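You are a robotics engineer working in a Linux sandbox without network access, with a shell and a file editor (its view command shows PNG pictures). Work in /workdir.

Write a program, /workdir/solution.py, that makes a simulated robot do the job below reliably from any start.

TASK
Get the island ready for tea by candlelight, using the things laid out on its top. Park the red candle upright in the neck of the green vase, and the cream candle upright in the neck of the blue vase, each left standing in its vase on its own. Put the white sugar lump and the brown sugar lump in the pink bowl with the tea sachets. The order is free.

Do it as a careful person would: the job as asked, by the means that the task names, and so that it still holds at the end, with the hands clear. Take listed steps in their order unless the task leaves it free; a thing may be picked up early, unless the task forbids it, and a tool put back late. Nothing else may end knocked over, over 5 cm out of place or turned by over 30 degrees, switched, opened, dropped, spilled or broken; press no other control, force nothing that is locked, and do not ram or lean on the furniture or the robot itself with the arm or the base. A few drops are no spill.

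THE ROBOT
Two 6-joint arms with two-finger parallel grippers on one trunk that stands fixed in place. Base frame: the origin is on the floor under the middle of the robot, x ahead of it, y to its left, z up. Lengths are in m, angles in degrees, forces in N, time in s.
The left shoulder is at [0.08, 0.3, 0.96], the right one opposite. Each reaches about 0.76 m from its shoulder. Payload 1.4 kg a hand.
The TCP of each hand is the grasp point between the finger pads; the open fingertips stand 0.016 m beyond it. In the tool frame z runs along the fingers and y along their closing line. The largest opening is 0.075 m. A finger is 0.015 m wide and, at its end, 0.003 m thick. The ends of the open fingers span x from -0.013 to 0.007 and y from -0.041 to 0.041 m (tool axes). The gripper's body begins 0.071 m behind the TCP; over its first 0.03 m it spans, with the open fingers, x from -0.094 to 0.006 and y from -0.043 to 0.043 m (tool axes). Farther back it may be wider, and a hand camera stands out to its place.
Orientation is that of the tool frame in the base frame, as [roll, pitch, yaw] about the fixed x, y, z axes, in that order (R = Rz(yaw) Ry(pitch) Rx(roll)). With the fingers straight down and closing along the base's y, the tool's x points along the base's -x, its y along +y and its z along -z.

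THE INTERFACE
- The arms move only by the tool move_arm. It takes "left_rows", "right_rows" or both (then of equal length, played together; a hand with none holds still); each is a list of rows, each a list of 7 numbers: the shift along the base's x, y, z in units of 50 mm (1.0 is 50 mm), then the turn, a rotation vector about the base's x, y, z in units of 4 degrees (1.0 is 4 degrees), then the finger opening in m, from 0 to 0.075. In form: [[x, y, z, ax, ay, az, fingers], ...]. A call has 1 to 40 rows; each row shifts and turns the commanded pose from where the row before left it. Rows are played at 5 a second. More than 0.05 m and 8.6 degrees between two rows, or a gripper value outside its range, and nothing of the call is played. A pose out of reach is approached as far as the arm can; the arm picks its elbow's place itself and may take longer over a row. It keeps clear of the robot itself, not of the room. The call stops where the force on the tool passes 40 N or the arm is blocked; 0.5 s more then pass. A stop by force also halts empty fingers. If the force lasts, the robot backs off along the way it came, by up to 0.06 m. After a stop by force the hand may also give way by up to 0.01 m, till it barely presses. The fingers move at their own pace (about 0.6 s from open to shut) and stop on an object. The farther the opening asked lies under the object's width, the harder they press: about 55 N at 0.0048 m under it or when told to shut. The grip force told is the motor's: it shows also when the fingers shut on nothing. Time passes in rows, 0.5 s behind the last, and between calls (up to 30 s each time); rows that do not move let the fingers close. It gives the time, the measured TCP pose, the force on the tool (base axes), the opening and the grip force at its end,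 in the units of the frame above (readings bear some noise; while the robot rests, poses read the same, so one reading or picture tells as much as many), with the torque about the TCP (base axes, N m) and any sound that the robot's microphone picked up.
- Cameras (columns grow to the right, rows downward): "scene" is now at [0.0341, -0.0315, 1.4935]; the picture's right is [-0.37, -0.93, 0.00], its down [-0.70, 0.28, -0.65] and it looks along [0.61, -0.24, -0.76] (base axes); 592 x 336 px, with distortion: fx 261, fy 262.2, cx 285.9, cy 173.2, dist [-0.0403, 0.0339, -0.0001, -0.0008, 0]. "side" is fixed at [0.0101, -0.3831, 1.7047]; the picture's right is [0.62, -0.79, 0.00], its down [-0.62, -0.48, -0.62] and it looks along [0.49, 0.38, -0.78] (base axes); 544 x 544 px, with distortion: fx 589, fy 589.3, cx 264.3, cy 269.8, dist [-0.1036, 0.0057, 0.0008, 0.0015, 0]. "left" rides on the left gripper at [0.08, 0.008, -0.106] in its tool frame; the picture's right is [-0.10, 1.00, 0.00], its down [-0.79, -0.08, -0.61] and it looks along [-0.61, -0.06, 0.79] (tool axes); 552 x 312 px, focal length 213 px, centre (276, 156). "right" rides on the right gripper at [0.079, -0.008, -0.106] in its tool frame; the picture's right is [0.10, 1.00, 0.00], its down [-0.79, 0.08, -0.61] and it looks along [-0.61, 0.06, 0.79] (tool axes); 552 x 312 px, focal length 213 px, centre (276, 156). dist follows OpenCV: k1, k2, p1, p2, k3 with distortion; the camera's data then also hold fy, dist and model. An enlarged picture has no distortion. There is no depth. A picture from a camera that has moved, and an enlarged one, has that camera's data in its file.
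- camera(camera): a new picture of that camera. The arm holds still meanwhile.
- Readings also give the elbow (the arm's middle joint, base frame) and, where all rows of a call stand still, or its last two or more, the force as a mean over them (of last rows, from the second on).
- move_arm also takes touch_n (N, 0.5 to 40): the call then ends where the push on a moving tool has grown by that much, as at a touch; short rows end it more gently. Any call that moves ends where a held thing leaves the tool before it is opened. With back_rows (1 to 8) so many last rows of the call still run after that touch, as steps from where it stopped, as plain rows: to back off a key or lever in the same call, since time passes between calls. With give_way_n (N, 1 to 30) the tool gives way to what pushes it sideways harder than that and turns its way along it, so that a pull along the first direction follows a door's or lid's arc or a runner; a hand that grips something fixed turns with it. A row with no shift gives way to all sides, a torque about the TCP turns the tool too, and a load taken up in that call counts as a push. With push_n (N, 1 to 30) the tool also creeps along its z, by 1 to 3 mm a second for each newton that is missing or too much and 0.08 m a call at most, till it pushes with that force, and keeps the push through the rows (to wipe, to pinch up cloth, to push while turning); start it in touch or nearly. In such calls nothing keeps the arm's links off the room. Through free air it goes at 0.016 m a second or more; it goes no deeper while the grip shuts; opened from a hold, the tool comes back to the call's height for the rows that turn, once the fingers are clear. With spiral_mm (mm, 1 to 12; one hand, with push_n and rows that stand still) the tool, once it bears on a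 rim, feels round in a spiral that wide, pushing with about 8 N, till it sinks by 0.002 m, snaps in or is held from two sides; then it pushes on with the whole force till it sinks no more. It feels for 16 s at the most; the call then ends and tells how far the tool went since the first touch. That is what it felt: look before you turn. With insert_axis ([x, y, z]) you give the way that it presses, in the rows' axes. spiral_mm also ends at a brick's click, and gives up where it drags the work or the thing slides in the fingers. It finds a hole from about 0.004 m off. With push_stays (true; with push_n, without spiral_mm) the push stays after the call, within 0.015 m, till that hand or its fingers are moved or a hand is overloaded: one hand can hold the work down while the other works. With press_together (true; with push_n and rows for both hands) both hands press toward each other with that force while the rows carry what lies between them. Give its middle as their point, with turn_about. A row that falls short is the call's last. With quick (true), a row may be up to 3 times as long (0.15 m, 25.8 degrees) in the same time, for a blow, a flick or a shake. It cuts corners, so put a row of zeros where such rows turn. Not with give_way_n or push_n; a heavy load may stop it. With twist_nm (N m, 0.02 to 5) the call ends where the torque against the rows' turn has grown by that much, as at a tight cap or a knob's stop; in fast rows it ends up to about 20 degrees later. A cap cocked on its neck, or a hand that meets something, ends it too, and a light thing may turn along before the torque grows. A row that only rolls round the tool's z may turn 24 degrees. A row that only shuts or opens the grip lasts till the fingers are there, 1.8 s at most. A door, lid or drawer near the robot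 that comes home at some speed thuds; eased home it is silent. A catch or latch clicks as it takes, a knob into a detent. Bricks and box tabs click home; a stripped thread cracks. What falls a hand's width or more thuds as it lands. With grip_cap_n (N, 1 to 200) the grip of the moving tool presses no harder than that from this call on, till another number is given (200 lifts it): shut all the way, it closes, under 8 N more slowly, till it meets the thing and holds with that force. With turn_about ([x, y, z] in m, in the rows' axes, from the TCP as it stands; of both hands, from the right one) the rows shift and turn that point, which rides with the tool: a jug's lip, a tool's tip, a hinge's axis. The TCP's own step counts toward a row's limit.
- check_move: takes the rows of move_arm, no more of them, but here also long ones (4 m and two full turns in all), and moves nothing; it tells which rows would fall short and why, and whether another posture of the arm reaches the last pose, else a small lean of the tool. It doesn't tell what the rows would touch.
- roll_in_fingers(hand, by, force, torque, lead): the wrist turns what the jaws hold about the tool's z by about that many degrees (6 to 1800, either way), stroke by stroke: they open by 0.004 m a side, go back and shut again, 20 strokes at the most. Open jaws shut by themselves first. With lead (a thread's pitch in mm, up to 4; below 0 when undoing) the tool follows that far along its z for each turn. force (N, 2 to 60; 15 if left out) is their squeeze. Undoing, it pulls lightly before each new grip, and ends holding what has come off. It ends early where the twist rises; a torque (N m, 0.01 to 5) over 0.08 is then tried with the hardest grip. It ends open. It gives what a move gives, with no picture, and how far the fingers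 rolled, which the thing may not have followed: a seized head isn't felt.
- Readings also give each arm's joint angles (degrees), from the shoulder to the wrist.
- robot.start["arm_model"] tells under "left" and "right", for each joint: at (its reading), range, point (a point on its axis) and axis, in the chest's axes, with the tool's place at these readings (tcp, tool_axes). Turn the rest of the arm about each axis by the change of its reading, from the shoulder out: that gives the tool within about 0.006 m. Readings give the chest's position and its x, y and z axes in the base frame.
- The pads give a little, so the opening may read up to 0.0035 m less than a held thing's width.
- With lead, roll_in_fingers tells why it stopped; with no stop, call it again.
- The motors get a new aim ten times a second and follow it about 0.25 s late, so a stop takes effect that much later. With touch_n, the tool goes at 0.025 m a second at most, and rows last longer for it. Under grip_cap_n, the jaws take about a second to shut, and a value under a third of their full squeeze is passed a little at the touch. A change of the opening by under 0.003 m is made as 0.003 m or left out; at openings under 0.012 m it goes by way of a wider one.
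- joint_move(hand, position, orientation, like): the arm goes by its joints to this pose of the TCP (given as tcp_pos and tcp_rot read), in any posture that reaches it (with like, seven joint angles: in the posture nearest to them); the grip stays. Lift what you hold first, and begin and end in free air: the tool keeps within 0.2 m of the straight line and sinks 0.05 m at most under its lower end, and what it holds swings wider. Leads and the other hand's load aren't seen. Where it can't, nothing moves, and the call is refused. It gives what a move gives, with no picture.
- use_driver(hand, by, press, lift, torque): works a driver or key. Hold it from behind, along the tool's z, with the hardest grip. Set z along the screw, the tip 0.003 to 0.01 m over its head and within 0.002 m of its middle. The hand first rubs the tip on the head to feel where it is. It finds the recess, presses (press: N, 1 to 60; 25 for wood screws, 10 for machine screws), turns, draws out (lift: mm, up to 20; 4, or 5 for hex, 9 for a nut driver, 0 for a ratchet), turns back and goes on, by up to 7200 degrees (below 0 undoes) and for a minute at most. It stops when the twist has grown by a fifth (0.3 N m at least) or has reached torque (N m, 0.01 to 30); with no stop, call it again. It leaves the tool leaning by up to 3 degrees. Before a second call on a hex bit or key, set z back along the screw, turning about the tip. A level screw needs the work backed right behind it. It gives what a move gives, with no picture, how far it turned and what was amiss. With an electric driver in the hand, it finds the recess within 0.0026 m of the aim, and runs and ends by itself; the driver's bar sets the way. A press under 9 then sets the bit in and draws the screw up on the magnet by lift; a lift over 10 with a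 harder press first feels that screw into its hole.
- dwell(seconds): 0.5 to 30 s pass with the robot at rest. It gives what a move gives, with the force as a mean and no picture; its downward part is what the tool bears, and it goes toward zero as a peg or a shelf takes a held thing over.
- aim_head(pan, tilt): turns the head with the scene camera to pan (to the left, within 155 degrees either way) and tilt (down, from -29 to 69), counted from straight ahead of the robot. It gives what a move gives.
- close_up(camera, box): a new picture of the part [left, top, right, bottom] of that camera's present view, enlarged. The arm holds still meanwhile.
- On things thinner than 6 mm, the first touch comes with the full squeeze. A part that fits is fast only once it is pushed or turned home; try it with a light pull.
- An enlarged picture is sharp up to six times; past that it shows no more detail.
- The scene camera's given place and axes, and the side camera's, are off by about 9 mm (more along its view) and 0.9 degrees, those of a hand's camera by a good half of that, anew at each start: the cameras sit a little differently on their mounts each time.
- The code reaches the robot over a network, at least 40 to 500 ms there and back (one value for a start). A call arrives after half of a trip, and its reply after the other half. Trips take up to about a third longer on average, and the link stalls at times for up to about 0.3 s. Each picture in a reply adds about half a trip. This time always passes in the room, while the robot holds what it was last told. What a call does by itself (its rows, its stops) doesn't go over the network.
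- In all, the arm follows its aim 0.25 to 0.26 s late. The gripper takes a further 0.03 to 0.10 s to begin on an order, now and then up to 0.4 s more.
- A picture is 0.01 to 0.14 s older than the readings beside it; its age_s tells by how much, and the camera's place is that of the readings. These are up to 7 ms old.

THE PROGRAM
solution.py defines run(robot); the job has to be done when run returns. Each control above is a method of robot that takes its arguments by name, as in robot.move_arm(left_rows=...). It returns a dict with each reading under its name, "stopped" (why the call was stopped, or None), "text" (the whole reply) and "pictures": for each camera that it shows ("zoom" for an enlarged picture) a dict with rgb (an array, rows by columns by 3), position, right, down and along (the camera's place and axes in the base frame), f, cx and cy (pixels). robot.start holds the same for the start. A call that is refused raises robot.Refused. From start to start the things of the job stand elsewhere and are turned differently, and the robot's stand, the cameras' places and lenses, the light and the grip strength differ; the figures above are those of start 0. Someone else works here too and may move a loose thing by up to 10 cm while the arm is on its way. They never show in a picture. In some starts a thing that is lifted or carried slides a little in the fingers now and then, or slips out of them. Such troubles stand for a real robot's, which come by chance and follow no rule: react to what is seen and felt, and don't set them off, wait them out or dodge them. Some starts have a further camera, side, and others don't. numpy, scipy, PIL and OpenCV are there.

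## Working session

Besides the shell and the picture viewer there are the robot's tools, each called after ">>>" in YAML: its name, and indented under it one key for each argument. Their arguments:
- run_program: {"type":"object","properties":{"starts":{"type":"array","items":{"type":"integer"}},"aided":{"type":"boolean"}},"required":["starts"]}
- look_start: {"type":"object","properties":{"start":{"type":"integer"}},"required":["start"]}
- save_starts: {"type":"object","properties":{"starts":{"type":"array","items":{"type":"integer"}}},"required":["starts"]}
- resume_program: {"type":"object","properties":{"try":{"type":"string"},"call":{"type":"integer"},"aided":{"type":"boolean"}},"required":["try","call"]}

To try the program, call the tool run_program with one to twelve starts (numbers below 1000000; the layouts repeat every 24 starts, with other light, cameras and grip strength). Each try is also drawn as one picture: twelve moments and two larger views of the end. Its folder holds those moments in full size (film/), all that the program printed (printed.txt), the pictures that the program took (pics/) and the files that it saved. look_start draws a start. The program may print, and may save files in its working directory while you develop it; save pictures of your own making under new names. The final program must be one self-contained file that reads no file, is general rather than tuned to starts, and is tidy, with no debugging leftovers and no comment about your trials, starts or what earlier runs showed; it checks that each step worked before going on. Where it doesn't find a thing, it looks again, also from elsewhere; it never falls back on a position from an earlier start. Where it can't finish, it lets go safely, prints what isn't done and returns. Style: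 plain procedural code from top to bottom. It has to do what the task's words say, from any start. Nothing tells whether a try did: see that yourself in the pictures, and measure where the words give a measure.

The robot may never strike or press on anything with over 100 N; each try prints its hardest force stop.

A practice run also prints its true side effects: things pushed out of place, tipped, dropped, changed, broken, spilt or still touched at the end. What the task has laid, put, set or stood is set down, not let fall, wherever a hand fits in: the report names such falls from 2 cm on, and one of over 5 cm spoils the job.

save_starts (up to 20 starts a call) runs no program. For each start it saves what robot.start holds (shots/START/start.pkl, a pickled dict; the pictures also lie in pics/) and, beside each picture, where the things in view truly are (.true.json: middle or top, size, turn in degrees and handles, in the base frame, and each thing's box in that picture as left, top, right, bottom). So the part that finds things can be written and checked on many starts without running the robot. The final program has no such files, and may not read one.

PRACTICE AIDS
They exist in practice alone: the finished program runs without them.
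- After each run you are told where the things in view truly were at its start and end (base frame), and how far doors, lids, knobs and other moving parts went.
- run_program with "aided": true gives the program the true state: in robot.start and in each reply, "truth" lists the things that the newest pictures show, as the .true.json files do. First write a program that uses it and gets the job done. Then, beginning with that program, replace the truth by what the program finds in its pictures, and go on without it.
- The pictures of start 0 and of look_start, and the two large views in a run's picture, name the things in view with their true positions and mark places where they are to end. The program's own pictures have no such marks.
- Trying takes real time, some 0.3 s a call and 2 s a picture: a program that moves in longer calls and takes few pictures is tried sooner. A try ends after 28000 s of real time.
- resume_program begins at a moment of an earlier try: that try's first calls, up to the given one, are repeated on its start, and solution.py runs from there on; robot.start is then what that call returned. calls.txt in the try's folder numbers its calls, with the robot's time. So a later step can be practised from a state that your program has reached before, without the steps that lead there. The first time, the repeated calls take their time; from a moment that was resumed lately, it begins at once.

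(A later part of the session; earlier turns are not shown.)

```bash
cd /workdir && sed -n 1,420p solution.py
```

```text
"""Stand two candles in their vases and put two sugar lumps in the tea bowl.

The things are found by colour and their known outlines are fitted to the pictures.  The same fits
calibrate the cameras and the arms' joints, so that all motion is planned on true poses.  A thing
that no hand can take straight to its goal is first laid down where one can.
"""
from types import SimpleNamespace

import cv2
import numpy as np
from scipy.spatial.transform import Rotation

DEG = np.pi / 180
UP = np.array([0.0, 0.0, 1.0])
HANDS = ("left", "right")
OTHER = {"left": "right", "right": "left"}
SIDE = {"left": 1, "right": -1}
GOALS = {"white lump": "pink bowl", "brown lump": "pink bowl",
         "red candle": "green vase", "cream candle": "blue vase"}
THINGS = ("blue vase", "green vase", "pink bowl", "red candle", "cream candle", "white lump", "brown lump")


class Setback(Exception):
    """A step did not work out; the robot has to look again and plan anew."""


# ---------------------------------------------------------------- the arms

UPPER_ARM, FOREARM, ELBOW_BEND, WRIST = 0.264, 0.2522, 13.76 * DEG, 0.0738
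KNUCKLE_TO_TCP = np.array([0.0436, 0.0, 0.1666])
LOWEST = np.array([-140, -88, 17, -88, -84, -118]) * DEG
HIGHEST = np.array([140, 118, 175, 88, 84, 118]) * DEG
PARKED = {hand: np.array([70 * SIDE[hand], -15, 75, 75, 0, 0]) * DEG for hand in HANDS}
OPEN = 0.075
PADS = np.array([-0.001, 0.0, 0.01])
LENS = {hand: np.array([0.0794, 0.0078 * SIDE[hand], -0.1068]) for hand in HANDS}


def unit(v):
    return v / np.linalg.norm(v, axis=-1, keepdims=True)


def apply(R, v):
    return (R @ np.asarray(v)[..., None])[..., 0]


def inverse(R):
    return np.swapaxes(R, -1, -2)


def compose(outer, inner):
    """Poses are pairs of a place and a rotation."""
    return outer[0] + apply(outer[1], inner[0]), outer[1] @ inner[1]


def reverse(pose):
    return -apply(inverse(pose[1]), pose[0]), inverse(pose[1])


def turn(axis, angle):
    """Rotations about the x, y or z axis (0, 1, 2)."""
    angle = np.asarray(angle, float)
    R = np.zeros(angle.shape + (3, 3))
    i, j = (axis + 1) % 3, (axis + 2) % 3
    R[..., axis, axis] = 1
    R[..., i, i] = R[..., j, j] = np.cos(angle)
    R[..., j, i], R[..., i, j] = np.sin(angle), -np.sin(angle)
    return R


def spin(rotvec):
    return Rotation.from_rotvec(np.reshape(rotvec, (-1, 3))).as_matrix().reshape(np.shape(rotvec) + (3,))


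def frame(z, x):
    """The rotation whose z axis is z and whose x axis is as near to x as can be."""
    z, x = np.broadcast_arrays(unit(z), x)
    y = unit(np.cross(z, x))
    return np.stack([np.cross(y, z), y, z], -1)


def heading(angle):
    return turn(2, angle)[..., 0]


LENS_AXES = {hand: frame(np.array([-0.6087, -0.06 * SIDE[hand], 0.7911]), np.array([-0.098 * SIDE[hand], 0.9952, 0]))
             for hand in HANDS}


def shoulder(hand):
    return np.array([0.06, 0.3 * SIDE[hand], 0.96])


def chain(hand, q):
    """Forward kinematics: where the joints and the tool are for joint angles q."""
    plane = turn(2, q[..., 0])
    root = shoulder(hand) + 0.02 * plane[..., 0]
    elbow = root + UPPER_ARM * (plane @ turn(1, q[..., 1]))[..., 2]
    wrist = elbow + FOREARM * (plane @ turn(1, q[..., 1] + q[..., 2] - ELBOW_BEND))[..., 2]
    link = plane @ turn(1, q[..., 1:4].sum(-1))
    knuckle = wrist + WRIST * link[..., 2]
    R = link @ turn(0, q[..., 4]) @ turn(2, q[..., 5])
    return SimpleNamespace(root=root, elbow=elbow, wrist=wrist, knuckle=knuckle, link=link,
                           forearm=plane @ turn(1, q[..., 1] + q[..., 2]), p=knuckle + R @ KNUCKLE_TO_TCP, R=R)


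def solve(hand, p, R):
    """Inverse kinematics.  A pose too far away gives an overstretched elbow, which lies outside LOWEST."""
    knuckle = p - R @ KNUCKLE_TO_TCP - shoulder(hand)
    swing = np.arctan2(knuckle[..., 1], knuckle[..., 0])
    local = turn(2, -swing) @ R
    pitch = np.arctan2(local[..., 0, 2], local[..., 2, 2])
    out = np.hypot(knuckle[..., 0], knuckle[..., 1]) - 0.02 - WRIST * np.sin(pitch)
    high = knuckle[..., 2] - WRIST * np.cos(pitch)
    cosine = (out ** 2 + high ** 2 - UPPER_ARM ** 2 - FOREARM ** 2) / (2 * UPPER_ARM * FOREARM)
    bend = np.arccos(np.clip(cosine, -1, 1)) - np.clip(cosine - 1, 0, 2)
    lift = np.arctan2(out, high) - np.arctan2(FOREARM * np.sin(bend), UPPER_ARM + FOREARM * np.cos(bend))
    wrist = (pitch - lift - bend - ELBOW_BEND + np.pi) % (2 * np.pi) - np.pi
    return np.stack([swing, lift, bend + ELBOW_BEND, wrist, -np.arcsin(np.clip(local[..., 1, 2], -1, 1)),
                     np.arctan2(local[..., 1, 0], local[..., 1, 1])], -1)


def finger_balls():
    """Balls (x, y, z, radius) that fill the finger on the tool's +y side, y counted from its pad."""
    balls = []
    for z, back, thick in [(0.0145, -0.006, 0.003), (0.005, -0.013, 0.004), (-0.006, -0.022, 0.006),
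                           (-0.018, -0.031, 0.009), (-0.031, -0.044, 0.013), (-0.044, -0.061, 0.018),
                           (-0.058, -0.094, 0.022)]:
        front, r = 0.007 - 0.04 * z, thick / 2
        balls += [(x, r, z, r) for x in np.linspace(back + r, front - r, 2 + int((front - back) / 0.028))]
    return np.array(balls)


FINGER = finger_balls()
PALM = np.array([(x, y, -0.079, 0.017) for x in (-0.08, -0.044, -0.008) for y in (-0.032, 0, 0.032)]
                + [(-0.0436, 0, z, 0.032) for z in (-0.105, -0.14)] + [(-0.08, 0, -0.1, 0.018)]
                + [(x, 0, -0.117, 0.01) for x in (0.0, 0.02, 0.04, 0.06)])
HAND_CORNERS = np.array([(-0.105, 0, -0.05), (-0.005, 0, 0.016), (0.006, 0, 0.016), (0.11, 0, -0.105)])


def arm_balls(hand, q, width):
    """Balls that cover the hand and the forearm, fingers first: centres (..., n, 3) and radii (n)."""
    arm = chain(hand, q)
    finger = FINGER + [0, width / 2, 0, 0]
    tool = np.vstack([finger, finger * [1, -1, 1, 1], PALM, [0.088, 0.009 * SIDE[hand], -0.117, 0.02]])
    link = np.array([(0, 0, 0, 0.04), (-0.06, 0, 0, 0.038), (-0.045, 0, -0.045, 0.036), (0, 0, -WRIST, 0.044)])
    forearm = np.array([(0, 0, -back, 0.04) for back in (0.05, 0.1, 0.15, 0.2)] + [(0.04, 0, -0.245, 0.065)])
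    parts = [(arm.p, arm.R, tool), (arm.knuckle, arm.link, link), (arm.wrist, arm.forearm, forearm)]
    return (np.concatenate([p[..., None, :] + balls[:, :3] @ inverse(R) for p, R, balls in parts], -2),
            np.concatenate([balls[:, 3] for _, _, balls in parts]))


# ---------------------------------------------------------------- the things

TABLE = 0.91
VASE_PROFILE = np.array([(0, 0.03), (0.0485, 0.045), (0.113, 0.0227), (0.161, 0.0296)])
VASE_FLOOR, NECK, VASE_RIM = 0.004, 0.113, 0.161
BOWL_RADIUS, BOWL_RIM, SACHET_TOP, TRAY_TOP = 0.084, 0.0725, 0.054, 0.016
CANDLE_FOOT, CANDLE_TAPER, CANDLE_TIP = -0.1065, 0.077, 0.108
THICKNESS = {"candle": 0.02, "lump": 0.016}
RESTING = {"vase": 0.0, "bowl": 0.0, "candle": 0.01, "lump": 0.007}


def lathe(profile):
    """Points on a body of revolution about z, from its (height, radius) pairs."""
    ring = heading(np.linspace(0, 2 * np.pi, 48, endpoint=False))
    return np.concatenate([radius * ring + height * UP for height, radius in profile])


# Each shape is a list of convex pieces.  A candle's x axis runs from its foot to its wick.
SHAPES = {"vase": [lathe(VASE_PROFILE[:3]), lathe(VASE_PROFILE[2:])],
          "bowl": [lathe([(0.039, 0.067), (BOWL_RIM, BOWL_RADIUS)])],
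          "candle": [lathe([(CANDLE_FOOT, 0.01), (CANDLE_TAPER, 0.01), (CANDLE_TIP, 0.005)])[:, [2, 0, 1]]],
          "lump": [np.array([(x, y, z) for x in (-1, 1) for y in (-1, 1) for z in (-1, 1)]) * [0.0076, 0.0076, 0.0068]]}
LOAD_BALLS = {"candle": np.array([(x, 0, 0, 0.011) for x in np.linspace(-0.1, 0.105, 11)]),
              "lump": np.array([(0, 0, 0, 0.01)])}
FINGER_SECTIONS = [(0.016, -0.005, 0.006, 0.0024), (-0.012, -0.026, 0.007, 0.0066)]
FINGERTIP = np.array([(x, y, z) for z, back, front, thick in FINGER_SECTIONS
                      for x in (back, front) for y in (0, thick)])


def kind(name):
    return name.split()[1]


def shape_of(w, name):
    if kind(name) == "fingers":
        tip = FINGERTIP + [0, w.width[name.split()[0]] / 2, 0]
        return [tip, tip * [1, -1, 1]]
    return SHAPES[kind(name)]


def segment_gap(P, a, b):
    along = np.clip((P - a) @ (b - a) / ((b - a) @ (b - a)), 0, 1)
    return np.linalg.norm(P - a - along[..., None] * (b - a), axis=-1)


def column_gap(beside, above):
    return np.hypot(np.maximum(beside, 0), np.maximum(above, 0)) + np.minimum(np.maximum(beside, above), 0)


def gap_to(w, name, P):
    """Distance from points P to the surface of a thing; the bowl counts with its sachets and its tray."""
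    p, R = thing_pose(w, name)
    if kind(name) == "lump":
        return np.linalg.norm(P - p, axis=-1) - 0.011
    if kind(name) == "candle":
        return segment_gap(P, p - 0.099 * R[:, 0], p + 0.105 * R[:, 0]) - 0.01
    r, h = np.hypot(P[..., 0] - p[0], P[..., 1] - p[1]), P[..., 2] - p[2]
    if kind(name) == "vase":
        return column_gap(r - np.interp(h, *VASE_PROFILE.T), h - VASE_RIM)
    wall = segment_gap(np.stack([r, h], -1), np.array([0.066, 0.04]), np.array([BOWL_RADIUS - 0.002, BOWL_RIM - 0.002]))
    sachets, tray = column_gap(r - 0.06, h - SACHET_TOP), column_gap(r - 0.125, h - TRAY_TOP)
    return np.minimum(wall - 0.002, np.minimum(sachets, tray))


# ---------------------------------------------------------------- what the robot believes
# One Gaussian holds it all, six numbers a slot: the errors of the cameras' mounts, the joints' fixed
# offsets and their play, and the pose of each thing (in the tool's frame while it is held).

SLOT = {name: slice(6 * k, 6 * k + 6) for k, name in enumerate(
    ["scene mount"] + [f"{hand} {part}" for hand in HANDS for part in ("mount", "offset", "play")] + list(THINGS))}
PLAY = 0.35 * DEG


def new_world(robot):
    size = 6 * len(SLOT)
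    w = SimpleNamespace(robot=robot, x=np.zeros(size), cov=np.zeros((size, size)), turned={}, holder={}, read={},
                        width={}, grip=dict.fromkeys(HANDS, OPEN), wood={}, head=None, room=None, last_seen={},
                        placed=set(), sought=set(), picks=dict.fromkeys(GOALS, 0), trail=[], bowl_before=None,
                        deliveries=0, random=np.random.default_rng(0))
    reset_slot(w, "scene mount", 0, [0.008, 0.008, 0.016] + [0.8 * DEG] * 3)
    for hand in HANDS:
        reset_slot(w, hand + " mount", 0, [0.004, 0.004, 0.01] + [0.5 * DEG] * 3)
        reset_slot(w, hand + " offset", 0, np.array([1.5, 1.2, 1.5, 2.5, 2.5, 2.5]) * DEG)
        reset_slot(w, hand + " play", 0, [PLAY] * 6)
    take_readings(w, robot.start)
    w.aim = dict(w.read)
    return w


def reset_slot(w, name, mean, spread):
    slot = SLOT[name]
    w.x[slot] = mean
    w.cov[slot, :] = w.cov[:, slot] = 0
    w.cov[slot, slot] = np.diag(np.square(spread))


def loosen(w, name, spread):
    w.cov[SLOT[name], SLOT[name]] += np.diag(np.square(spread))


def loosen_load(w, name, amount=1.0):
    """A held thing may slide between the pads, and swing about them."""
    swing = 6 * DEG * amount * np.r_[np.cross([0, 1, 0], own_pose(w, name)[0] - PADS), 0, 1, 0]
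    w.cov[SLOT[name], SLOT[name]] += np.outer(swing, swing)
    loosen(w, name, amount * np.array([0.005, 0.0003, 0.003, 0.6 * DEG, 0, 0.6 * DEG]))


def believe(w, name, p, R, spread, holder=None):
    reset_slot(w, name, np.r_[p, 0, 0, 0], spread)
    w.turned[name], w.holder[name] = R, holder


def believe_on_table(w, name, xy, yaw, spread, yaw_spread):
    turnable = kind(name) in THICKNESS
    believe(w, name, [xy[0], xy[1], TABLE + RESTING[kind(name)]], turn(2, yaw),
            [spread, spread, 0.0003, 0, 0, yaw_spread * turnable])


def forget(w, name):
    del w.turned[name], w.holder[name]
    w.placed.discard(name)


def lose(w, name):
    """Give up a thing's place, and that of what has been put in it."""
    for lost in [name] + [other for other in w.placed if GOALS[other] == name]:
        w.last_seen[lost] = place_of(w, lost)
        w.sought.discard(lost)
        forget(w, lost)


def set_joint_reading(w, hand, q):
    """Take a new joint reading; the farther the arm has moved, the less is known of its play and its load."""
    moved = np.linalg.norm(q - w.read.get(hand, q))
    slot, keep = SLOT[hand + " play"], np.exp(-moved / 0.6)
    w.x[slot] *= keep
    w.cov[slot, :] *= keep
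    w.cov[:, slot] *= keep
    loosen(w, hand + " play", [PLAY * np.sqrt(1 - keep ** 2)] * 6)
    if load_of(w, hand):
        loosen_load(w, load_of(w, hand), 0.5 * np.sqrt(1 - keep))
    w.read[hand] = q


def take_readings(w, reply):
    for hand in HANDS:
        R = Rotation.from_euler("xyz", reply[hand + "_tcp_rot"], degrees=True).as_matrix()
        set_joint_reading(w, hand, solve(hand, np.array(reply[hand + "_tcp_pos"]), R))
        w.width[hand] = reply[hand + "_gripper_width"]


def load_of(w, hand):
    return next((name for name, holder in w.holder.items() if holder == hand), None)


def joint_error(w, hand, x=None):
    x = w.x if x is None else x
    return x[..., SLOT[hand + " offset"]] + x[..., SLOT[hand + " play"]]


def joints(w, hand, x=None):
    return w.read[hand] + joint_error(w, hand, x)


def tool_pose(w, hand, x=None):
    arm = chain(hand, joints(w, hand, x))
    return arm.p, arm.R


def own_pose(w, name, x=None):
    """A thing's pose in the frame that carries it: the base's, or the tool's while it is held."""
    slot = (w.x if x is None else x)[..., SLOT[name]]
    return slot[..., :3].copy(), spin(slot[..., 3:]) @ w.turned[name]


def thing_pose(w, name, x=None):
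    if kind(name) == "fingers":
        return tool_pose(w, name.split()[0], x)
    return compose(tool_pose(w, w.holder[name], x), own_pose(w, name, x)) if w.holder[name] else own_pose(w, name, x)


def place_of(w, name):
    return thing_pose(w, name)[0]


def work_middle(w):
    places = [place_of(w, name) for name in w.turned if kind(name) == "vase"]
    return np.mean(places, 0) if places else np.array([0.55, 0, TABLE])


def points_of(w, name):
    p, R = thing_pose(w, name)
    return p + np.concatenate(shape_of(w, name)) @ R.T


def camera_pose(w, view, x=None):
    if view.camera == "scene":
        at, axes = view.at, view.axes
    else:
        arm = chain(view.camera, joints(w, view.camera, x))
        at, axes = arm.p + arm.R @ LENS[view.camera], arm.R @ LENS_AXES[view.camera]
    mount = (w.x if x is None else x)[..., SLOT[view.camera + " mount"]]
    return at + apply(axes, mount[..., :3]), axes @ spin(mount[..., 3:])


# ---------------------------------------------------------------- pictures

USUAL_WOOD = np.array([0.19, -0.07, 4.85])


def tones_of(rgb):
    """Log red/green, log blue/green and log brightness."""
    logs = np.log(cv2.GaussianBlur(rgb.astype(np.float32), (0, 0), 0.8) + 8)
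    return np.stack([logs[..., 0] - logs[..., 1], logs[..., 2] - logs[..., 1], logs.mean(-1)], -1)


def ramp(value, zero, one):
    return np.clip((value - zero) / (one - zero), 0, 1)


def likeness(tones, colour):
    """How much pixels look like a colour, from 0 to 1; their tones are counted from those of the table top."""
    a, b, light = tones[..., 0], tones[..., 1], tones[..., 2]
    if colour == "red":
        return ramp(a, 0.2, 0.45) * ramp(a + b, 0.1, 0.3)
    if colour == "blue":
        return ramp(a, -0.15, -0.3) * ramp(b - a, 0.45, 0.6) * ramp(b, 0.15, 0.26)
    if colour == "green":
        return ramp(a, -0.19, -0.27) * ramp(b + 0.5 * a, 0.06, -0.02)
    if colour == "pink":
        glaze = ramp(a + 2 * b, 0.06, 0.14) * ramp(b, 0, 0.06) * ramp(light, -0.7, -0.4) * ramp(a, -0.21, -0.15)
        return np.maximum(glaze, ramp(a, 0.45, 0.6))
    if colour == "brown":
        return ramp(b + 0.3 * a, -0.09, -0.19) * ramp(a, -0.05, 0.05)
    if colour == "wood":
        return ramp(a + b, -0.075, -0.02) * ramp(abs(a), 0.17, 0.11) * ramp(light, -1.1, -0.8)
    if colour == "black":
        return ramp(light, -0.55, -0.95) * ramp(a, 0.2, 0.05)
    return ramp(a, -0.04, -0.1) * ramp(a, -0.33, -0.26) * ramp(b, 0.26, 0.18) * ramp(light, -0.15, 0.25)


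def colour_of(name):
    return "black" if kind(name) == "fingers" else name.split()[0]


def view_of(camera, picture):
    return SimpleNamespace(camera=camera, at=np.array(picture["position"]), f=picture["f"],
                           axes=frame(np.array(picture["along"]), np.array(picture["right"])),
                           centre=np.array([picture["cx"], picture["cy"]]), size=np.array(picture["rgb"].shape[1::-1]))


def project(w, view, P, x=None):
    at, axes = camera_pose(w, view, x)
    local = (P - at[..., None, :]) @ axes
    return view.centre + view.f * local[..., :2] / np.maximum(local[..., 2:], 0.01)


def unproject(w, view, pixels, height):
    """Where the rays through some pixels meet a level plane; far away for rays that point upward."""
    at, axes = camera_pose(w, view)
    rays = np.concatenate([(pixels - view.centre) / view.f, np.ones(pixels.shape[:-1] + (1,))], -1) @ axes.T
    return at + rays * (height - at[2]) / np.minimum(rays[..., 2:], -1e-3)


def in_view(view, pixels, border=4):
    return ((pixels > border) & (pixels < view.size - 1 - border)).all(-1)
```

>>> run_program:
  starts: [600,601,602,604,607,610,613,615,618,619,621,623]
  aided: false

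```text
start 600: the program ran to its end; ended at 656 s after 325 calls; force stops 0; side effects: none; picture: runs/027_start600/film.png
truly, at the start (base frame, m): dinner candle middle [0.495, -0.14, 0.92], turned -180.0 degrees; dinner candle middle [0.495, -0.06, 0.92], turned -180.0 degrees; vase top [0.55, 0.04, 0.914], turned -180.0 degrees; sugar lump middle [0.485, 0.054, 0.917], turned 90.0 degrees; tea bowl middle [0.768, -0.105, 0.955], turned 180.0 degrees; brown sugar lump middle [0.383, -0.27, 0.917], turned -94.0 degrees; vase middle [0.55, -0.25, 0.99], turned -180.0 degrees; vase middle [0.55, 0.04, 0.99], turned -180.0 degrees; near island cupboard door middle [0.375, -0.175, 0.508], turned to 0.0 degrees (shut 0.0, open 100.0)
truly, at the end (base frame, m): dinner candle middle [0.548, -0.25, 1.019], turned -107.0 degrees; dinner candle middle [0.551, 0.038, 1.019], turned -80.0 degrees; vase top [0.55, 0.04, 0.914], turned 180.0 degrees; sugar lump middle [0.762, -0.105, 0.972], turned 79.0 degrees; tea bowl middle [0.768, -0.105, 0.955], turned 180.0 degrees; brown sugar lump middle [0.715, -0.105, 0.954], turned -53.0 degrees
truly, parts that move: near island cupboard door turns from 0 (shut) to 100 (open) degrees: 0 at the start, 0 to 0 on the way, 0 at the end; rear left hob knob turns from 0 (shut) to 150 (open) degrees: 0 at the start, 0 to 0 on the way, 0 at the end; front left hob knob turns from 0 (shut) to 150 (open) degrees: 0 at the start, 0 to 0 on the way, 0 at the end
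setback: the red candle is not where it was
setback: the cream candle has slipped out of the fingers

start 601: the program ran to its end; ended at 676 s after 339 calls; force stops 0; side effects: none; picture: runs/027_start601/film.png
truly, at the start (base frame, m): dinner candle middle [0.495, -0.34, 0.92], turned -180.0 degrees; dinner candle middle [0.495, -0.26, 0.92], turned -180.0 degrees; sugar lump middle [0.441, -0.119, 0.917], turned 39.0 degrees; tea bowl middle [0.768, -0.305, 0.955], turned 180.0 degrees; brown sugar lump middle [0.4, -0.568, 0.917], turned 147.0 degrees; vase middle [0.55, -0.45, 0.99], turned -180.0 degrees; vase middle [0.55, -0.16, 0.99], turned -180.0 degrees; near island cupboard door middle [0.375, -0.375, 0.508], turned to 0.0 degrees (shut 0.0, open 100.0)
truly, at the end (base frame, m): dinner candle middle [0.548, -0.447, 1.019], turned -133.0 degrees; dinner candle middle [0.549, -0.16, 1.019], turned -114.0 degrees; sugar lump middle [0.766, -0.289, 0.975], turned -90.0 degrees; tea bowl middle [0.768, -0.305, 0.955], turned -180.0 degrees; brown sugar lump middle [0.754, -0.317, 0.972], turned 50.0 degrees
truly, parts that move: near island cupboard door turns from 0 (shut) to 100 (open) degrees: 0 at the start, 0 to 0 on the way, 0 at the end; rear left hob knob turns from 0 (shut) to 150 (open) degrees: 0 at the start, 0 to 0 on the way, 0 at the end
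setback: the red candle has slipped out of the fingers

start 602: the program ran to its end; ended at 689 s after 361 calls; force stops 0; side effects: none; picture: runs/027_start602/film.png
truly, at the start (base frame, m): dinner candle middle [0.545, 0.21, 0.92], turned -180.0 degrees; dinner candle middle [0.545, 0.29, 0.92], turned -180.0 degrees; sugar lump middle [0.447, 0.34, 0.917], turned 157.0 degrees; tea bowl middle [0.818, 0.245, 0.955], turned 180.0 degrees; brown sugar lump middle [0.445, 0.104, 0.917], turned 78.0 degrees; rear left hob knob middle [0.497, -0.455, 0.928], turned to 0.0 degrees (shut 0.0, open 150.0); front left hob knob middle [0.497, -0.525, 0.928], turned to 0.0 degrees (shut 0.0, open 150.0); vase middle [0.6, 0.39, 0.99], turned -180.0 degrees; front left burner cap middle [0.64, -0.365, 0.941], turned -180.0 degrees; rear right hob knob middle [0.497, -0.595, 0.928], turned to 0.0 degrees (shut 0.0, open 150.0); vase middle [0.6, 0.1, 0.99], turned -180.0 degrees; top island drawer middle [0.619, -0.52, 0.761], slid to 0.0 (shut 0.0, open 0.445); front right hob knob middle [0.497, -0.665, 0.928], turned to 0.0 degrees (shut 0.0, open 150.0); near island cupboard door middle [0.425, 0.175, 0.508], turned to 0.0 degrees (shut 0.0, open 100.0); left pan support middle [0.74, -0.365, 0.942], turned -90.0 degrees
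truly, at the end (base frame, m): dinner candle middle [0.597, 0.101, 1.019], turned -130.0 degrees; dinner candle middle [0.604, 0.388, 1.019], turned -19.0 degrees; sugar lump middle [0.799, 0.257, 0.974], turned 49.0 degrees; tea bowl middle [0.818, 0.245, 0.955], turned 180.0 degrees; brown sugar lump middle [0.767, 0.227, 0.958], turned 105.0 degrees; rear right hob knob middle [0.497, -0.595, 0.928], turned to 0.0 degrees (shut 0.0, open 150.0); front left hob knob middle [0.497, -0.525, 0.928], turned to 0.0 degrees (shut 0.0, open 150.0); front right hob knob middle [0.497, -0.665, 0.928], turned to 0.0 degrees (shut 0.0, open 150.0); rear left hob knob middle [0.497, -0.455, 0.928], turned to 0.0 degrees (shut 0.0, open 150.0)
truly, parts that move: rear left hob knob turns from 0 (shut) to 150 (open) degrees: 0 at the start, 0 to 0 on the way, 0 at the end; front left hob knob turns from 0 (shut) to 150 (open) degrees: 0 at the start, 0 to 0 on the way, 0 at the end; rear right hob knob turns from 0 (shut) to 150 (open) degrees: 0 at the start, 0 to 0 on the way, 0 at the end; top island drawer slides from 0 (shut) to 445 (open) mm: 0 at the start, 0 to 0 on the way, 0 at the end; front right hob knob turns from 0 (shut) to 150 (open) degrees: 0 at the start, 0 to 0 on the way, 0 at the end; near island cupboard door turns from 0 (shut) to 100 (open) degrees: 0 at the start, 0 to 0 on the way, 0 at the end
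setback: the red candle has slipped out of the fingers
setback: the red candle has slipped out of the fingers
setback: the red candle has slipped out of the fingers

start 604: the program ran to its end; ended at 592 s after 292 calls; force stops 0; side effects: none; picture: runs/027_start604/film.png
truly, at the start (base frame, m): dinner candle middle [0.495, -0.14, 0.92], turned -180.0 degrees; dinner candle middle [0.495, -0.06, 0.92], turned -180.0 degrees; vase top [0.55, 0.04, 0.914], turned -180.0 degrees; sugar lump middle [0.471, 0.001, 0.917], turned -11.0 degrees; tea bowl middle [0.768, -0.105, 0.955], turned 180.0 degrees; brown sugar lump middle [0.414, -0.317, 0.917], turned -119.0 degrees; vase middle [0.55, -0.25, 0.99], turned -180.0 degrees; vase middle [0.55, 0.04, 0.99], turned -180.0 degrees; near island cupboard door middle [0.375, -0.175, 0.508], turned to 0.0 degrees (shut 0.0, open 100.0)
truly, at the end (base frame, m): dinner candle middle [0.55, -0.25, 1.019], turned -112.0 degrees; dinner candle middle [0.547, 0.038, 1.019], turned -53.0 degrees; vase top [0.55, 0.04, 0.914], turned -180.0 degrees; sugar lump middle [0.761, -0.101, 0.973], turned -1.0 degrees; tea bowl middle [0.768, -0.105, 0.955], turned -180.0 degrees; brown sugar lump middle [0.759, -0.121, 0.972], turned -92.0 degrees
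truly, parts that move: near island cupboard door turns from 0 (shut) to 100 (open) degrees: 0 at the start, 0 to 0 on the way, 0 at the end; rear left hob knob turns from 0 (shut) to 150 (open) degrees: 0 at the start, 0 to 0 on the way, 0 at the end

start 607: the program ran to its end; ended at 564 s after 289 calls; force stops 0; side effects: none; picture: runs/027_start607/film.png
truly, at the start (base frame, m): dinner candle middle [0.495, -0.14, 0.92], turned -180.0 degrees; dinner candle middle [0.495, -0.06, 0.92], turned -180.0 degrees; vase top [0.55, 0.04, 0.914], turned -180.0 degrees; sugar lump middle [0.471, 0.128, 0.917], turned 130.0 degrees; tea bowl middle [0.768, -0.105, 0.955], turned 180.0 degrees; brown sugar lump middle [0.446, -0.308, 0.917], turned -78.0 degrees; vase middle [0.55, -0.25, 0.99], turned -180.0 degrees; vase middle [0.55, 0.04, 0.99], turned -180.0 degrees; near island cupboard door middle [0.375, -0.175, 0.508], turned to 0.0 degrees (shut 0.0, open 100.0)
truly, at the end (base frame, m): dinner candle middle [0.55, -0.25, 1.019], turned -101.0 degrees; dinner candle middle [0.549, 0.039, 1.019], turned -60.0 degrees; vase top [0.55, 0.04, 0.914], turned -180.0 degrees; sugar lump middle [0.758, -0.097, 0.973], turned 117.0 degrees; tea bowl middle [0.768, -0.105, 0.955], turned -180.0 degrees; brown sugar lump middle [0.766, -0.118, 0.973], turned 50.0 degrees
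truly, parts that move: near island cupboard door turns from 0 (shut) to 100 (open) degrees: 0 at the start, 0 to 0 on the way, 0 at the end; rear left hob knob turns from 0 (shut) to 150 (open) degrees: 0 at the start, 0 to 0 on the way, 0 at the end

start 610: the program ran to its end; ended at 597 s after 291 calls; force stops 0; side effects: none; picture: runs/027_start610/film.png
truly, at the start (base frame, m): dinner candle middle [0.495, -0.14, 0.92], turned -180.0 degrees; dinner candle middle [0.495, -0.06, 0.92], turned -180.0 degrees; vase top [0.55, 0.04, 0.914], turned -180.0 degrees; sugar lump middle [0.421, 0.055, 0.917], turned -176.0 degrees; tea bowl middle [0.768, -0.105, 0.955], turned 180.0 degrees; brown sugar lump middle [0.458, -0.098, 0.917], turned 115.0 degrees; vase middle [0.55, -0.25, 0.99], turned -180.0 degrees; vase middle [0.55, 0.04, 0.99], turned -180.0 degrees; near island cupboard door middle [0.375, -0.175, 0.508], turned to 0.0 degrees (shut 0.0, open 100.0)
truly, at the end (base frame, m): dinner candle middle [0.548, -0.25, 1.019], turned -141.0 degrees; dinner candle middle [0.55, 0.04, 1.019], turned -63.0 degrees; vase top [0.55, 0.04, 0.914], turned 180.0 degrees; sugar lump middle [0.758, -0.096, 0.973], turned -155.0 degrees; tea bowl middle [0.768, -0.105, 0.955], turned 180.0 degrees; brown sugar lump middle [0.765, -0.121, 0.973], turned 50.0 degrees
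truly, parts that move: near island cupboard door turns from 0 (shut) to 100 (open) degrees: 0 at the start, 0 to 0 on the way, 0 at the end; rear left hob knob turns from 0 (shut) to 150 (open) degrees: 0 at the start, 0 to 0 on the way, 0 at the end; front left hob knob turns from 0 (shut) to 150 (open) degrees: 0 at the start, 0 to 0 on the way, 0 at the end

start 613: the program ran to its end; ended at 555 s after 287 calls; force stops 0; side effects: none; picture: runs/027_start613/film.png
truly, at the start (base frame, m): dinner candle middle [0.545, 0.21, 0.92], turned -180.0 degrees; dinner candle middle [0.545, 0.29, 0.92], turned -180.0 degrees; sugar lump middle [0.423, 0.395, 0.917], turned -159.0 degrees; tea bowl middle [0.818, 0.245, 0.955], turned 180.0 degrees; brown sugar lump middle [0.439, -0.006, 0.917], turned -126.0 degrees; rear left hob knob middle [0.497, -0.455, 0.928], turned to 0.0 degrees (shut 0.0, open 150.0); front left hob knob middle [0.497, -0.525, 0.928], turned to 0.0 degrees (shut 0.0, open 150.0); vase middle [0.6, 0.39, 0.99], turned -180.0 degrees; front left burner cap middle [0.64, -0.365, 0.941], turned -180.0 degrees; rear right hob knob middle [0.497, -0.595, 0.928], turned to 0.0 degrees (shut 0.0, open 150.0); vase middle [0.6, 0.1, 0.99], turned -180.0 degrees; top island drawer middle [0.619, -0.52, 0.761], slid to 0.0 (shut 0.0, open 0.445); front right hob knob middle [0.497, -0.665, 0.928], turned to 0.0 degrees (shut 0.0, open 150.0); near island cupboard door middle [0.425, 0.175, 0.508], turned to 0.0 degrees (shut 0.0, open 100.0); left pan support middle [0.74, -0.365, 0.942], turned -90.0 degrees
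truly, at the end (base frame, m): dinner candle middle [0.601, 0.1, 1.019], turned -129.0 degrees; dinner candle middle [0.601, 0.388, 1.019], turned -88.0 degrees; sugar lump middle [0.802, 0.256, 0.974], turned 48.0 degrees; tea bowl middle [0.818, 0.245, 0.955], turned 180.0 degrees; brown sugar lump middle [0.776, 0.219, 0.955], turned -85.0 degrees; rear right hob knob middle [0.497, -0.595, 0.928], turned to 0.0 degrees (shut 0.0, open 150.0); front left hob knob middle [0.497, -0.525, 0.928], turned to 0.0 degrees (shut 0.0, open 150.0); front right hob knob middle [0.497, -0.665, 0.928], turned to 0.0 degrees (shut 0.0, open 150.0); rear left hob knob middle [0.497, -0.455, 0.928], turned to 0.0 degrees (shut 0.0, open 150.0)
truly, parts that move: rear left hob knob turns from 0 (shut) to 150 (open) degrees: 0 at the start, 0 to 0 on the way, 0 at the end; front left hob knob turns from 0 (shut) to 150 (open) degrees: 0 at the start, 0 to 0 on the way, 0 at the end; rear right hob knob turns from 0 (shut) to 150 (open) degrees: 0 at the start, 0 to 0 on the way, 0 at the end; top island drawer slides from 0 (shut) to 445 (open) mm: 0 at the start, 0 to 0 on the way, 0 at the end; front right hob knob turns from 0 (shut) to 150 (open) degrees: 0 at the start, 0 to 0 on the way, 0 at the end; near island cupboard door turns from 0 (shut) to 100 (open) degrees: 0 at the start, 0 to 0 on the way, 0 at the end

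start 615: the program ran to its end; ended at 723 s after 308 calls; force stops 0; side effects: none; picture: runs/027_start615/film.png
truly, at the start (base frame, m): dinner candle middle [0.495, -0.09, 0.92], turned -180.0 degrees; dinner candle middle [0.495, -0.01, 0.92], turned -180.0 degrees; sugar lump middle [0.449, 0.077, 0.917], turned -31.0 degrees; tea bowl middle [0.768, -0.055, 0.955], turned 180.0 degrees; brown sugar lump middle [0.407, -0.282, 0.917], turned 76.0 degrees; vase middle [0.55, 0.09, 0.99], turned -180.0 degrees; vase middle [0.55, -0.2, 0.99], turned -180.0 degrees; rear left hob knob middle [0.447, -0.755, 0.928], turned to 0.0 degrees (shut 0.0, open 150.0); front left burner cap middle [0.59, -0.665, 0.941], turned -180.0 degrees
truly, at the end (base frame, m): dinner candle middle [0.551, -0.2, 1.019], turned -131.0 degrees; dinner candle middle [0.554, 0.093, 1.019], turned -60.0 degrees; sugar lump middle [0.762, -0.041, 0.973], turned -61.0 degrees; tea bowl middle [0.767, -0.057, 0.955], turned 177.0 degrees; brown sugar lump middle [0.742, -0.071, 0.971], turned 115.0 degrees; rear left hob knob middle [0.447, -0.755, 0.928], turned to 0.0 degrees (shut 0.0, open 150.0)
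truly, parts that move: rear left hob knob turns from 0 (shut) to 150 (open) degrees: 0 at the start, 0 to 0 on the way, 0 at the end; front left hob knob turns from 0 (shut) to 150 (open) degrees: 0 at the start, 0 to 0 on the way, 0 at the end; near island cupboard door turns from 0 (shut) to 100 (open) degrees: 0 at the start, 0 to 0 on the way, 0 at the end
setback: the cream candle is not where it was

start 618: the program ran to its end; ended at 582 s after 294 calls; force stops 0; side effects: none; picture: runs/027_start618/film.png
truly, at the start (base frame, m): dinner candle middle [0.495, -0.14, 0.92], turned -180.0 degrees; dinner candle middle [0.495, -0.06, 0.92], turned -180.0 degrees; vase top [0.55, 0.04, 0.914], turned -180.0 degrees; sugar lump middle [0.438, 0.08, 0.917], turned 2.0 degrees; tea bowl middle [0.768, -0.105, 0.955], turned 180.0 degrees; brown sugar lump middle [0.454, -0.187, 0.917], turned 107.0 degrees; vase middle [0.55, -0.25, 0.99], turned -180.0 degrees; vase middle [0.55, 0.04, 0.99], turned -180.0 degrees; near island cupboard door middle [0.375, -0.175, 0.508], turned to 0.0 degrees (shut 0.0, open 100.0)
truly, at the end (base frame, m): dinner candle middle [0.553, -0.251, 1.019], turned -136.0 degrees; dinner candle middle [0.549, 0.04, 1.019], turned -93.0 degrees; vase top [0.55, 0.04, 0.914], turned -180.0 degrees; sugar lump middle [0.763, -0.099, 0.973], turned 27.0 degrees; tea bowl middle [0.768, -0.105, 0.955], turned -180.0 degrees; brown sugar lump middle [0.765, -0.121, 0.973], turned 89.0 degrees
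truly, parts that move: near island cupboard door turns from 0 (shut) to 100 (open) degrees: 0 at the start, 0 to 0 on the way, 0 at the end; rear left hob knob turns from 0 (shut) to 150 (open) degrees: 0 at the start, 0 to 0 on the way, 0 at the end
setback: the red candle moved

start 619: the program ran to its end; ended at 643 s after 314 calls; force stops 0; side effects: none; picture: runs/027_start619/film.png
truly, at the start (base frame, m): dinner candle middle [0.59, 0.11, 0.92], turned -135.0 degrees; dinner candle middle [0.534, 0.166, 0.92], turned -135.0 degrees; sugar lump middle [0.421, 0.113, 0.917], turned 146.0 degrees; tea bowl middle [0.759, 0.327, 0.955], turned -135.0 degrees; brown sugar lump middle [0.665, -0.112, 0.917], turned -96.0 degrees; vase middle [0.502, 0.276, 0.99], turned -135.0 degrees
truly, at the end (base frame, m): dinner candle middle [0.709, 0.071, 1.019], turned -130.0 degrees; dinner candle middle [0.506, 0.276, 1.019], turned -57.0 degrees; sugar lump middle [0.743, 0.335, 0.975], turned 94.0 degrees; tea bowl middle [0.759, 0.327, 0.955], turned -135.0 degrees; brown sugar lump middle [0.746, 0.317, 0.973], turned -86.0 degrees
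truly, parts that move: near island cupboard door turns from 0 (shut) to 100 (open) degrees: 0 at the start, 0 to 0 on the way, 0 at the end

start 621: the program ran to its end; ended at 788 s after 412 calls; force stops 0; side effects: none; picture: runs/027_start621/film.png
truly, at the start (base frame, m): dinner candle middle [0.59, 0.11, 0.92], turned -135.0 degrees; dinner candle middle [0.534, 0.166, 0.92], turned -135.0 degrees; sugar lump middle [0.428, 0.207, 0.917], turned -172.0 degrees; tea bowl middle [0.759, 0.327, 0.955], turned -135.0 degrees; brown sugar lump middle [0.599, -0.004, 0.917], turned -90.0 degrees; vase middle [0.502, 0.276, 0.99], turned -135.0 degrees
truly, at the end (base frame, m): dinner candle middle [0.719, 0.066, 1.019], turned 162.0 degrees; dinner candle middle [0.508, 0.271, 1.019], turned 1.0 degrees; sugar lump middle [0.759, 0.336, 0.975], turned -95.0 degrees; tea bowl middle [0.759, 0.327, 0.955], turned -135.0 degrees; brown sugar lump middle [0.762, 0.318, 0.972], turned -101.0 degrees
truly, parts that move: near island cupboard door turns from 0 (shut) to 100 (open) degrees: 0 at the start, 0 to 0 on the way, 0 at the end
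setback: the green vase is not where it was
setback: the green vase is not where it was

start 623: the program ran to its end; ended at 587 s after 311 calls; force stops 0; side effects: none; picture: runs/027_start623/film.png
truly, at the start (base frame, m): dinner candle middle [0.495, -0.09, 0.92], turned -180.0 degrees; dinner candle middle [0.495, -0.01, 0.92], turned -180.0 degrees; vase top [0.55, 0.09, 0.914], turned -180.0 degrees; sugar lump middle [0.422, 0.118, 0.917], turned 0.0 degrees; tea bowl middle [0.768, -0.055, 0.955], turned 180.0 degrees; brown sugar lump middle [0.479, -0.186, 0.917], turned -59.0 degrees; vase middle [0.55, 0.09, 0.99], turned -180.0 degrees; vase middle [0.55, -0.2, 0.99], turned -180.0 degrees; rear left hob knob middle [0.447, -0.755, 0.928], turned to 0.0 degrees (shut 0.0, open 150.0); front left burner cap middle [0.59, -0.665, 0.941], turned -180.0 degrees
truly, at the end (base frame, m): dinner candle middle [0.551, -0.199, 1.019], turned -77.0 degrees; dinner candle middle [0.55, 0.089, 1.019], turned -87.0 degrees; vase top [0.55, 0.09, 0.914], turned 180.0 degrees; sugar lump middle [0.761, -0.044, 0.973], turned -58.0 degrees; tea bowl middle [0.768, -0.055, 0.955], turned 180.0 degrees; brown sugar lump middle [0.749, -0.064, 0.971], turned -62.0 degrees; rear left hob knob middle [0.447, -0.755, 0.928], turned to 0.0 degrees (shut 0.0, open 150.0)
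truly, parts that move: rear left hob knob turns from 0 (shut) to 150 (open) degrees: 0 at the start, 0 to 0 on the way, 0 at the end; near island cupboard door turns from 0 (shut) to 100 (open) degrees: 0 at the start, 0 to 0 on the way, 0 at the end
setback: the cream candle has slipped out of the fingers
```

View /workdir/runs/027_start621/film.png

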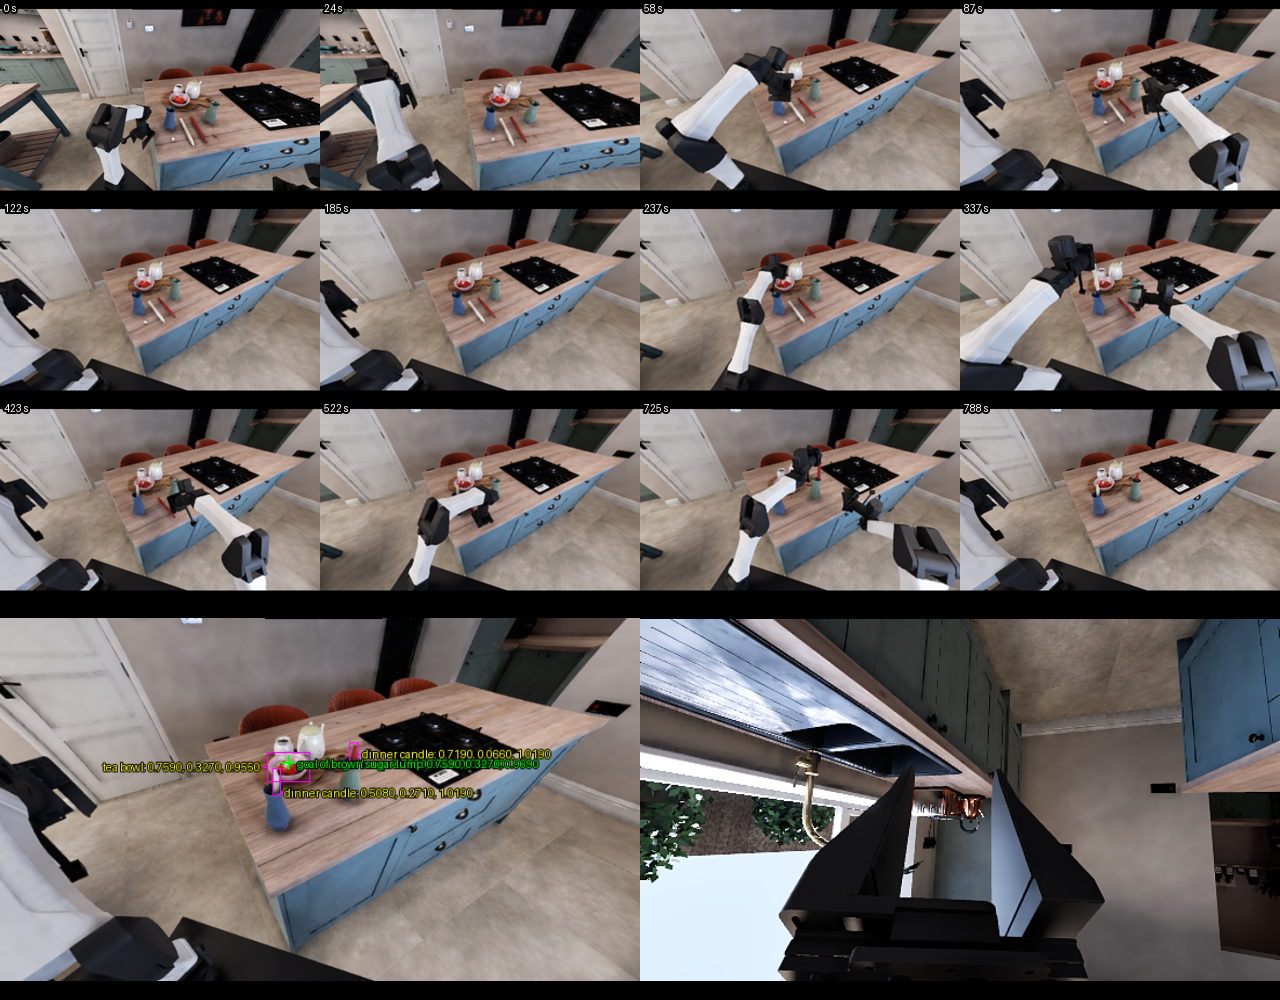

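View /workdir/runs/027_start602/film.png

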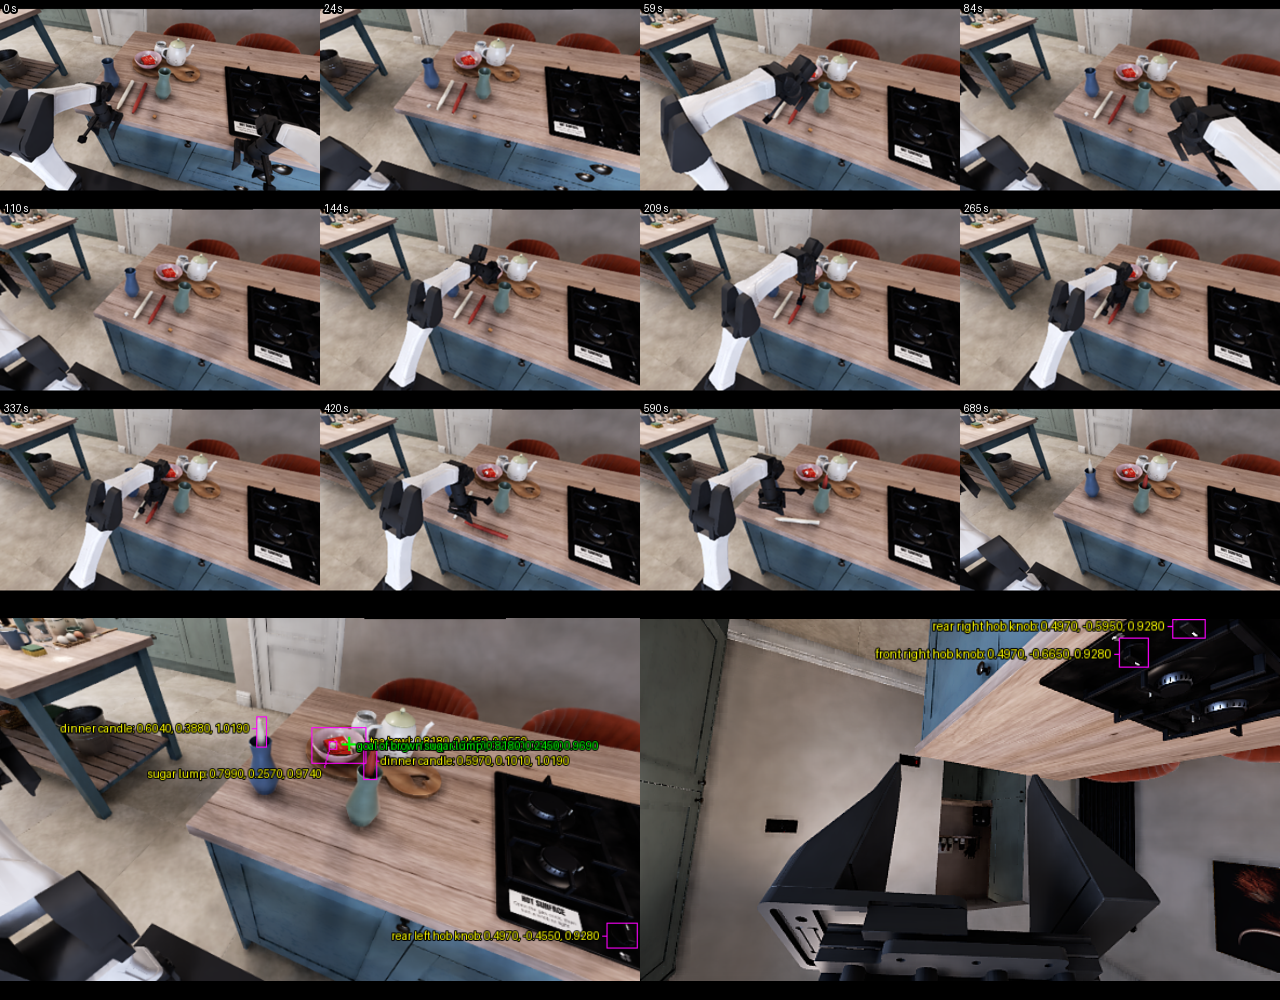

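```bash
cd /workdir && ls runs/027_start621 runs/027_start621/film && for s in 600 601 602 604 607 610 613 615 618 619 621 623; do echo "== $s"; cat runs/027_start$s/printed.txt; done; md5sum main.py solution.py
```

```text
runs/027_start621:
calls.txt
film
film.png
pics
printed.txt
solution.py

runs/027_start621/film:
00_0s.png
01_24s.png
02_58s.png
03_87s.png
04_122s.png
05_185s.png
06_237s.png
07_337s.png
08_423s.png
09_522s.png
10_725s.png
11_788s.png
== 600
setback: the red candle is not where it was
setback: the cream candle has slipped out of the fingers
== 601
setback: the red candle has slipped out of the fingers
== 602
setback: the red candle has slipped out of the fingers
setback: the red candle has slipped out of the fingers
setback: the red candle has slipped out of the fingers
== 604
== 607
== 610
== 613
== 615
setback: the cream candle is not where it was
== 618
setback: the red candle moved
== 619
== 621
setback: the green vase is not where it was
setback: the green vase is not where it was
== 623
setback: the cream candle has slipped out of the fingers
f622aa99919a08747c842fb140c1fc20  main.py
f622aa99919a08747c842fb140c1fc20  solution.py
```

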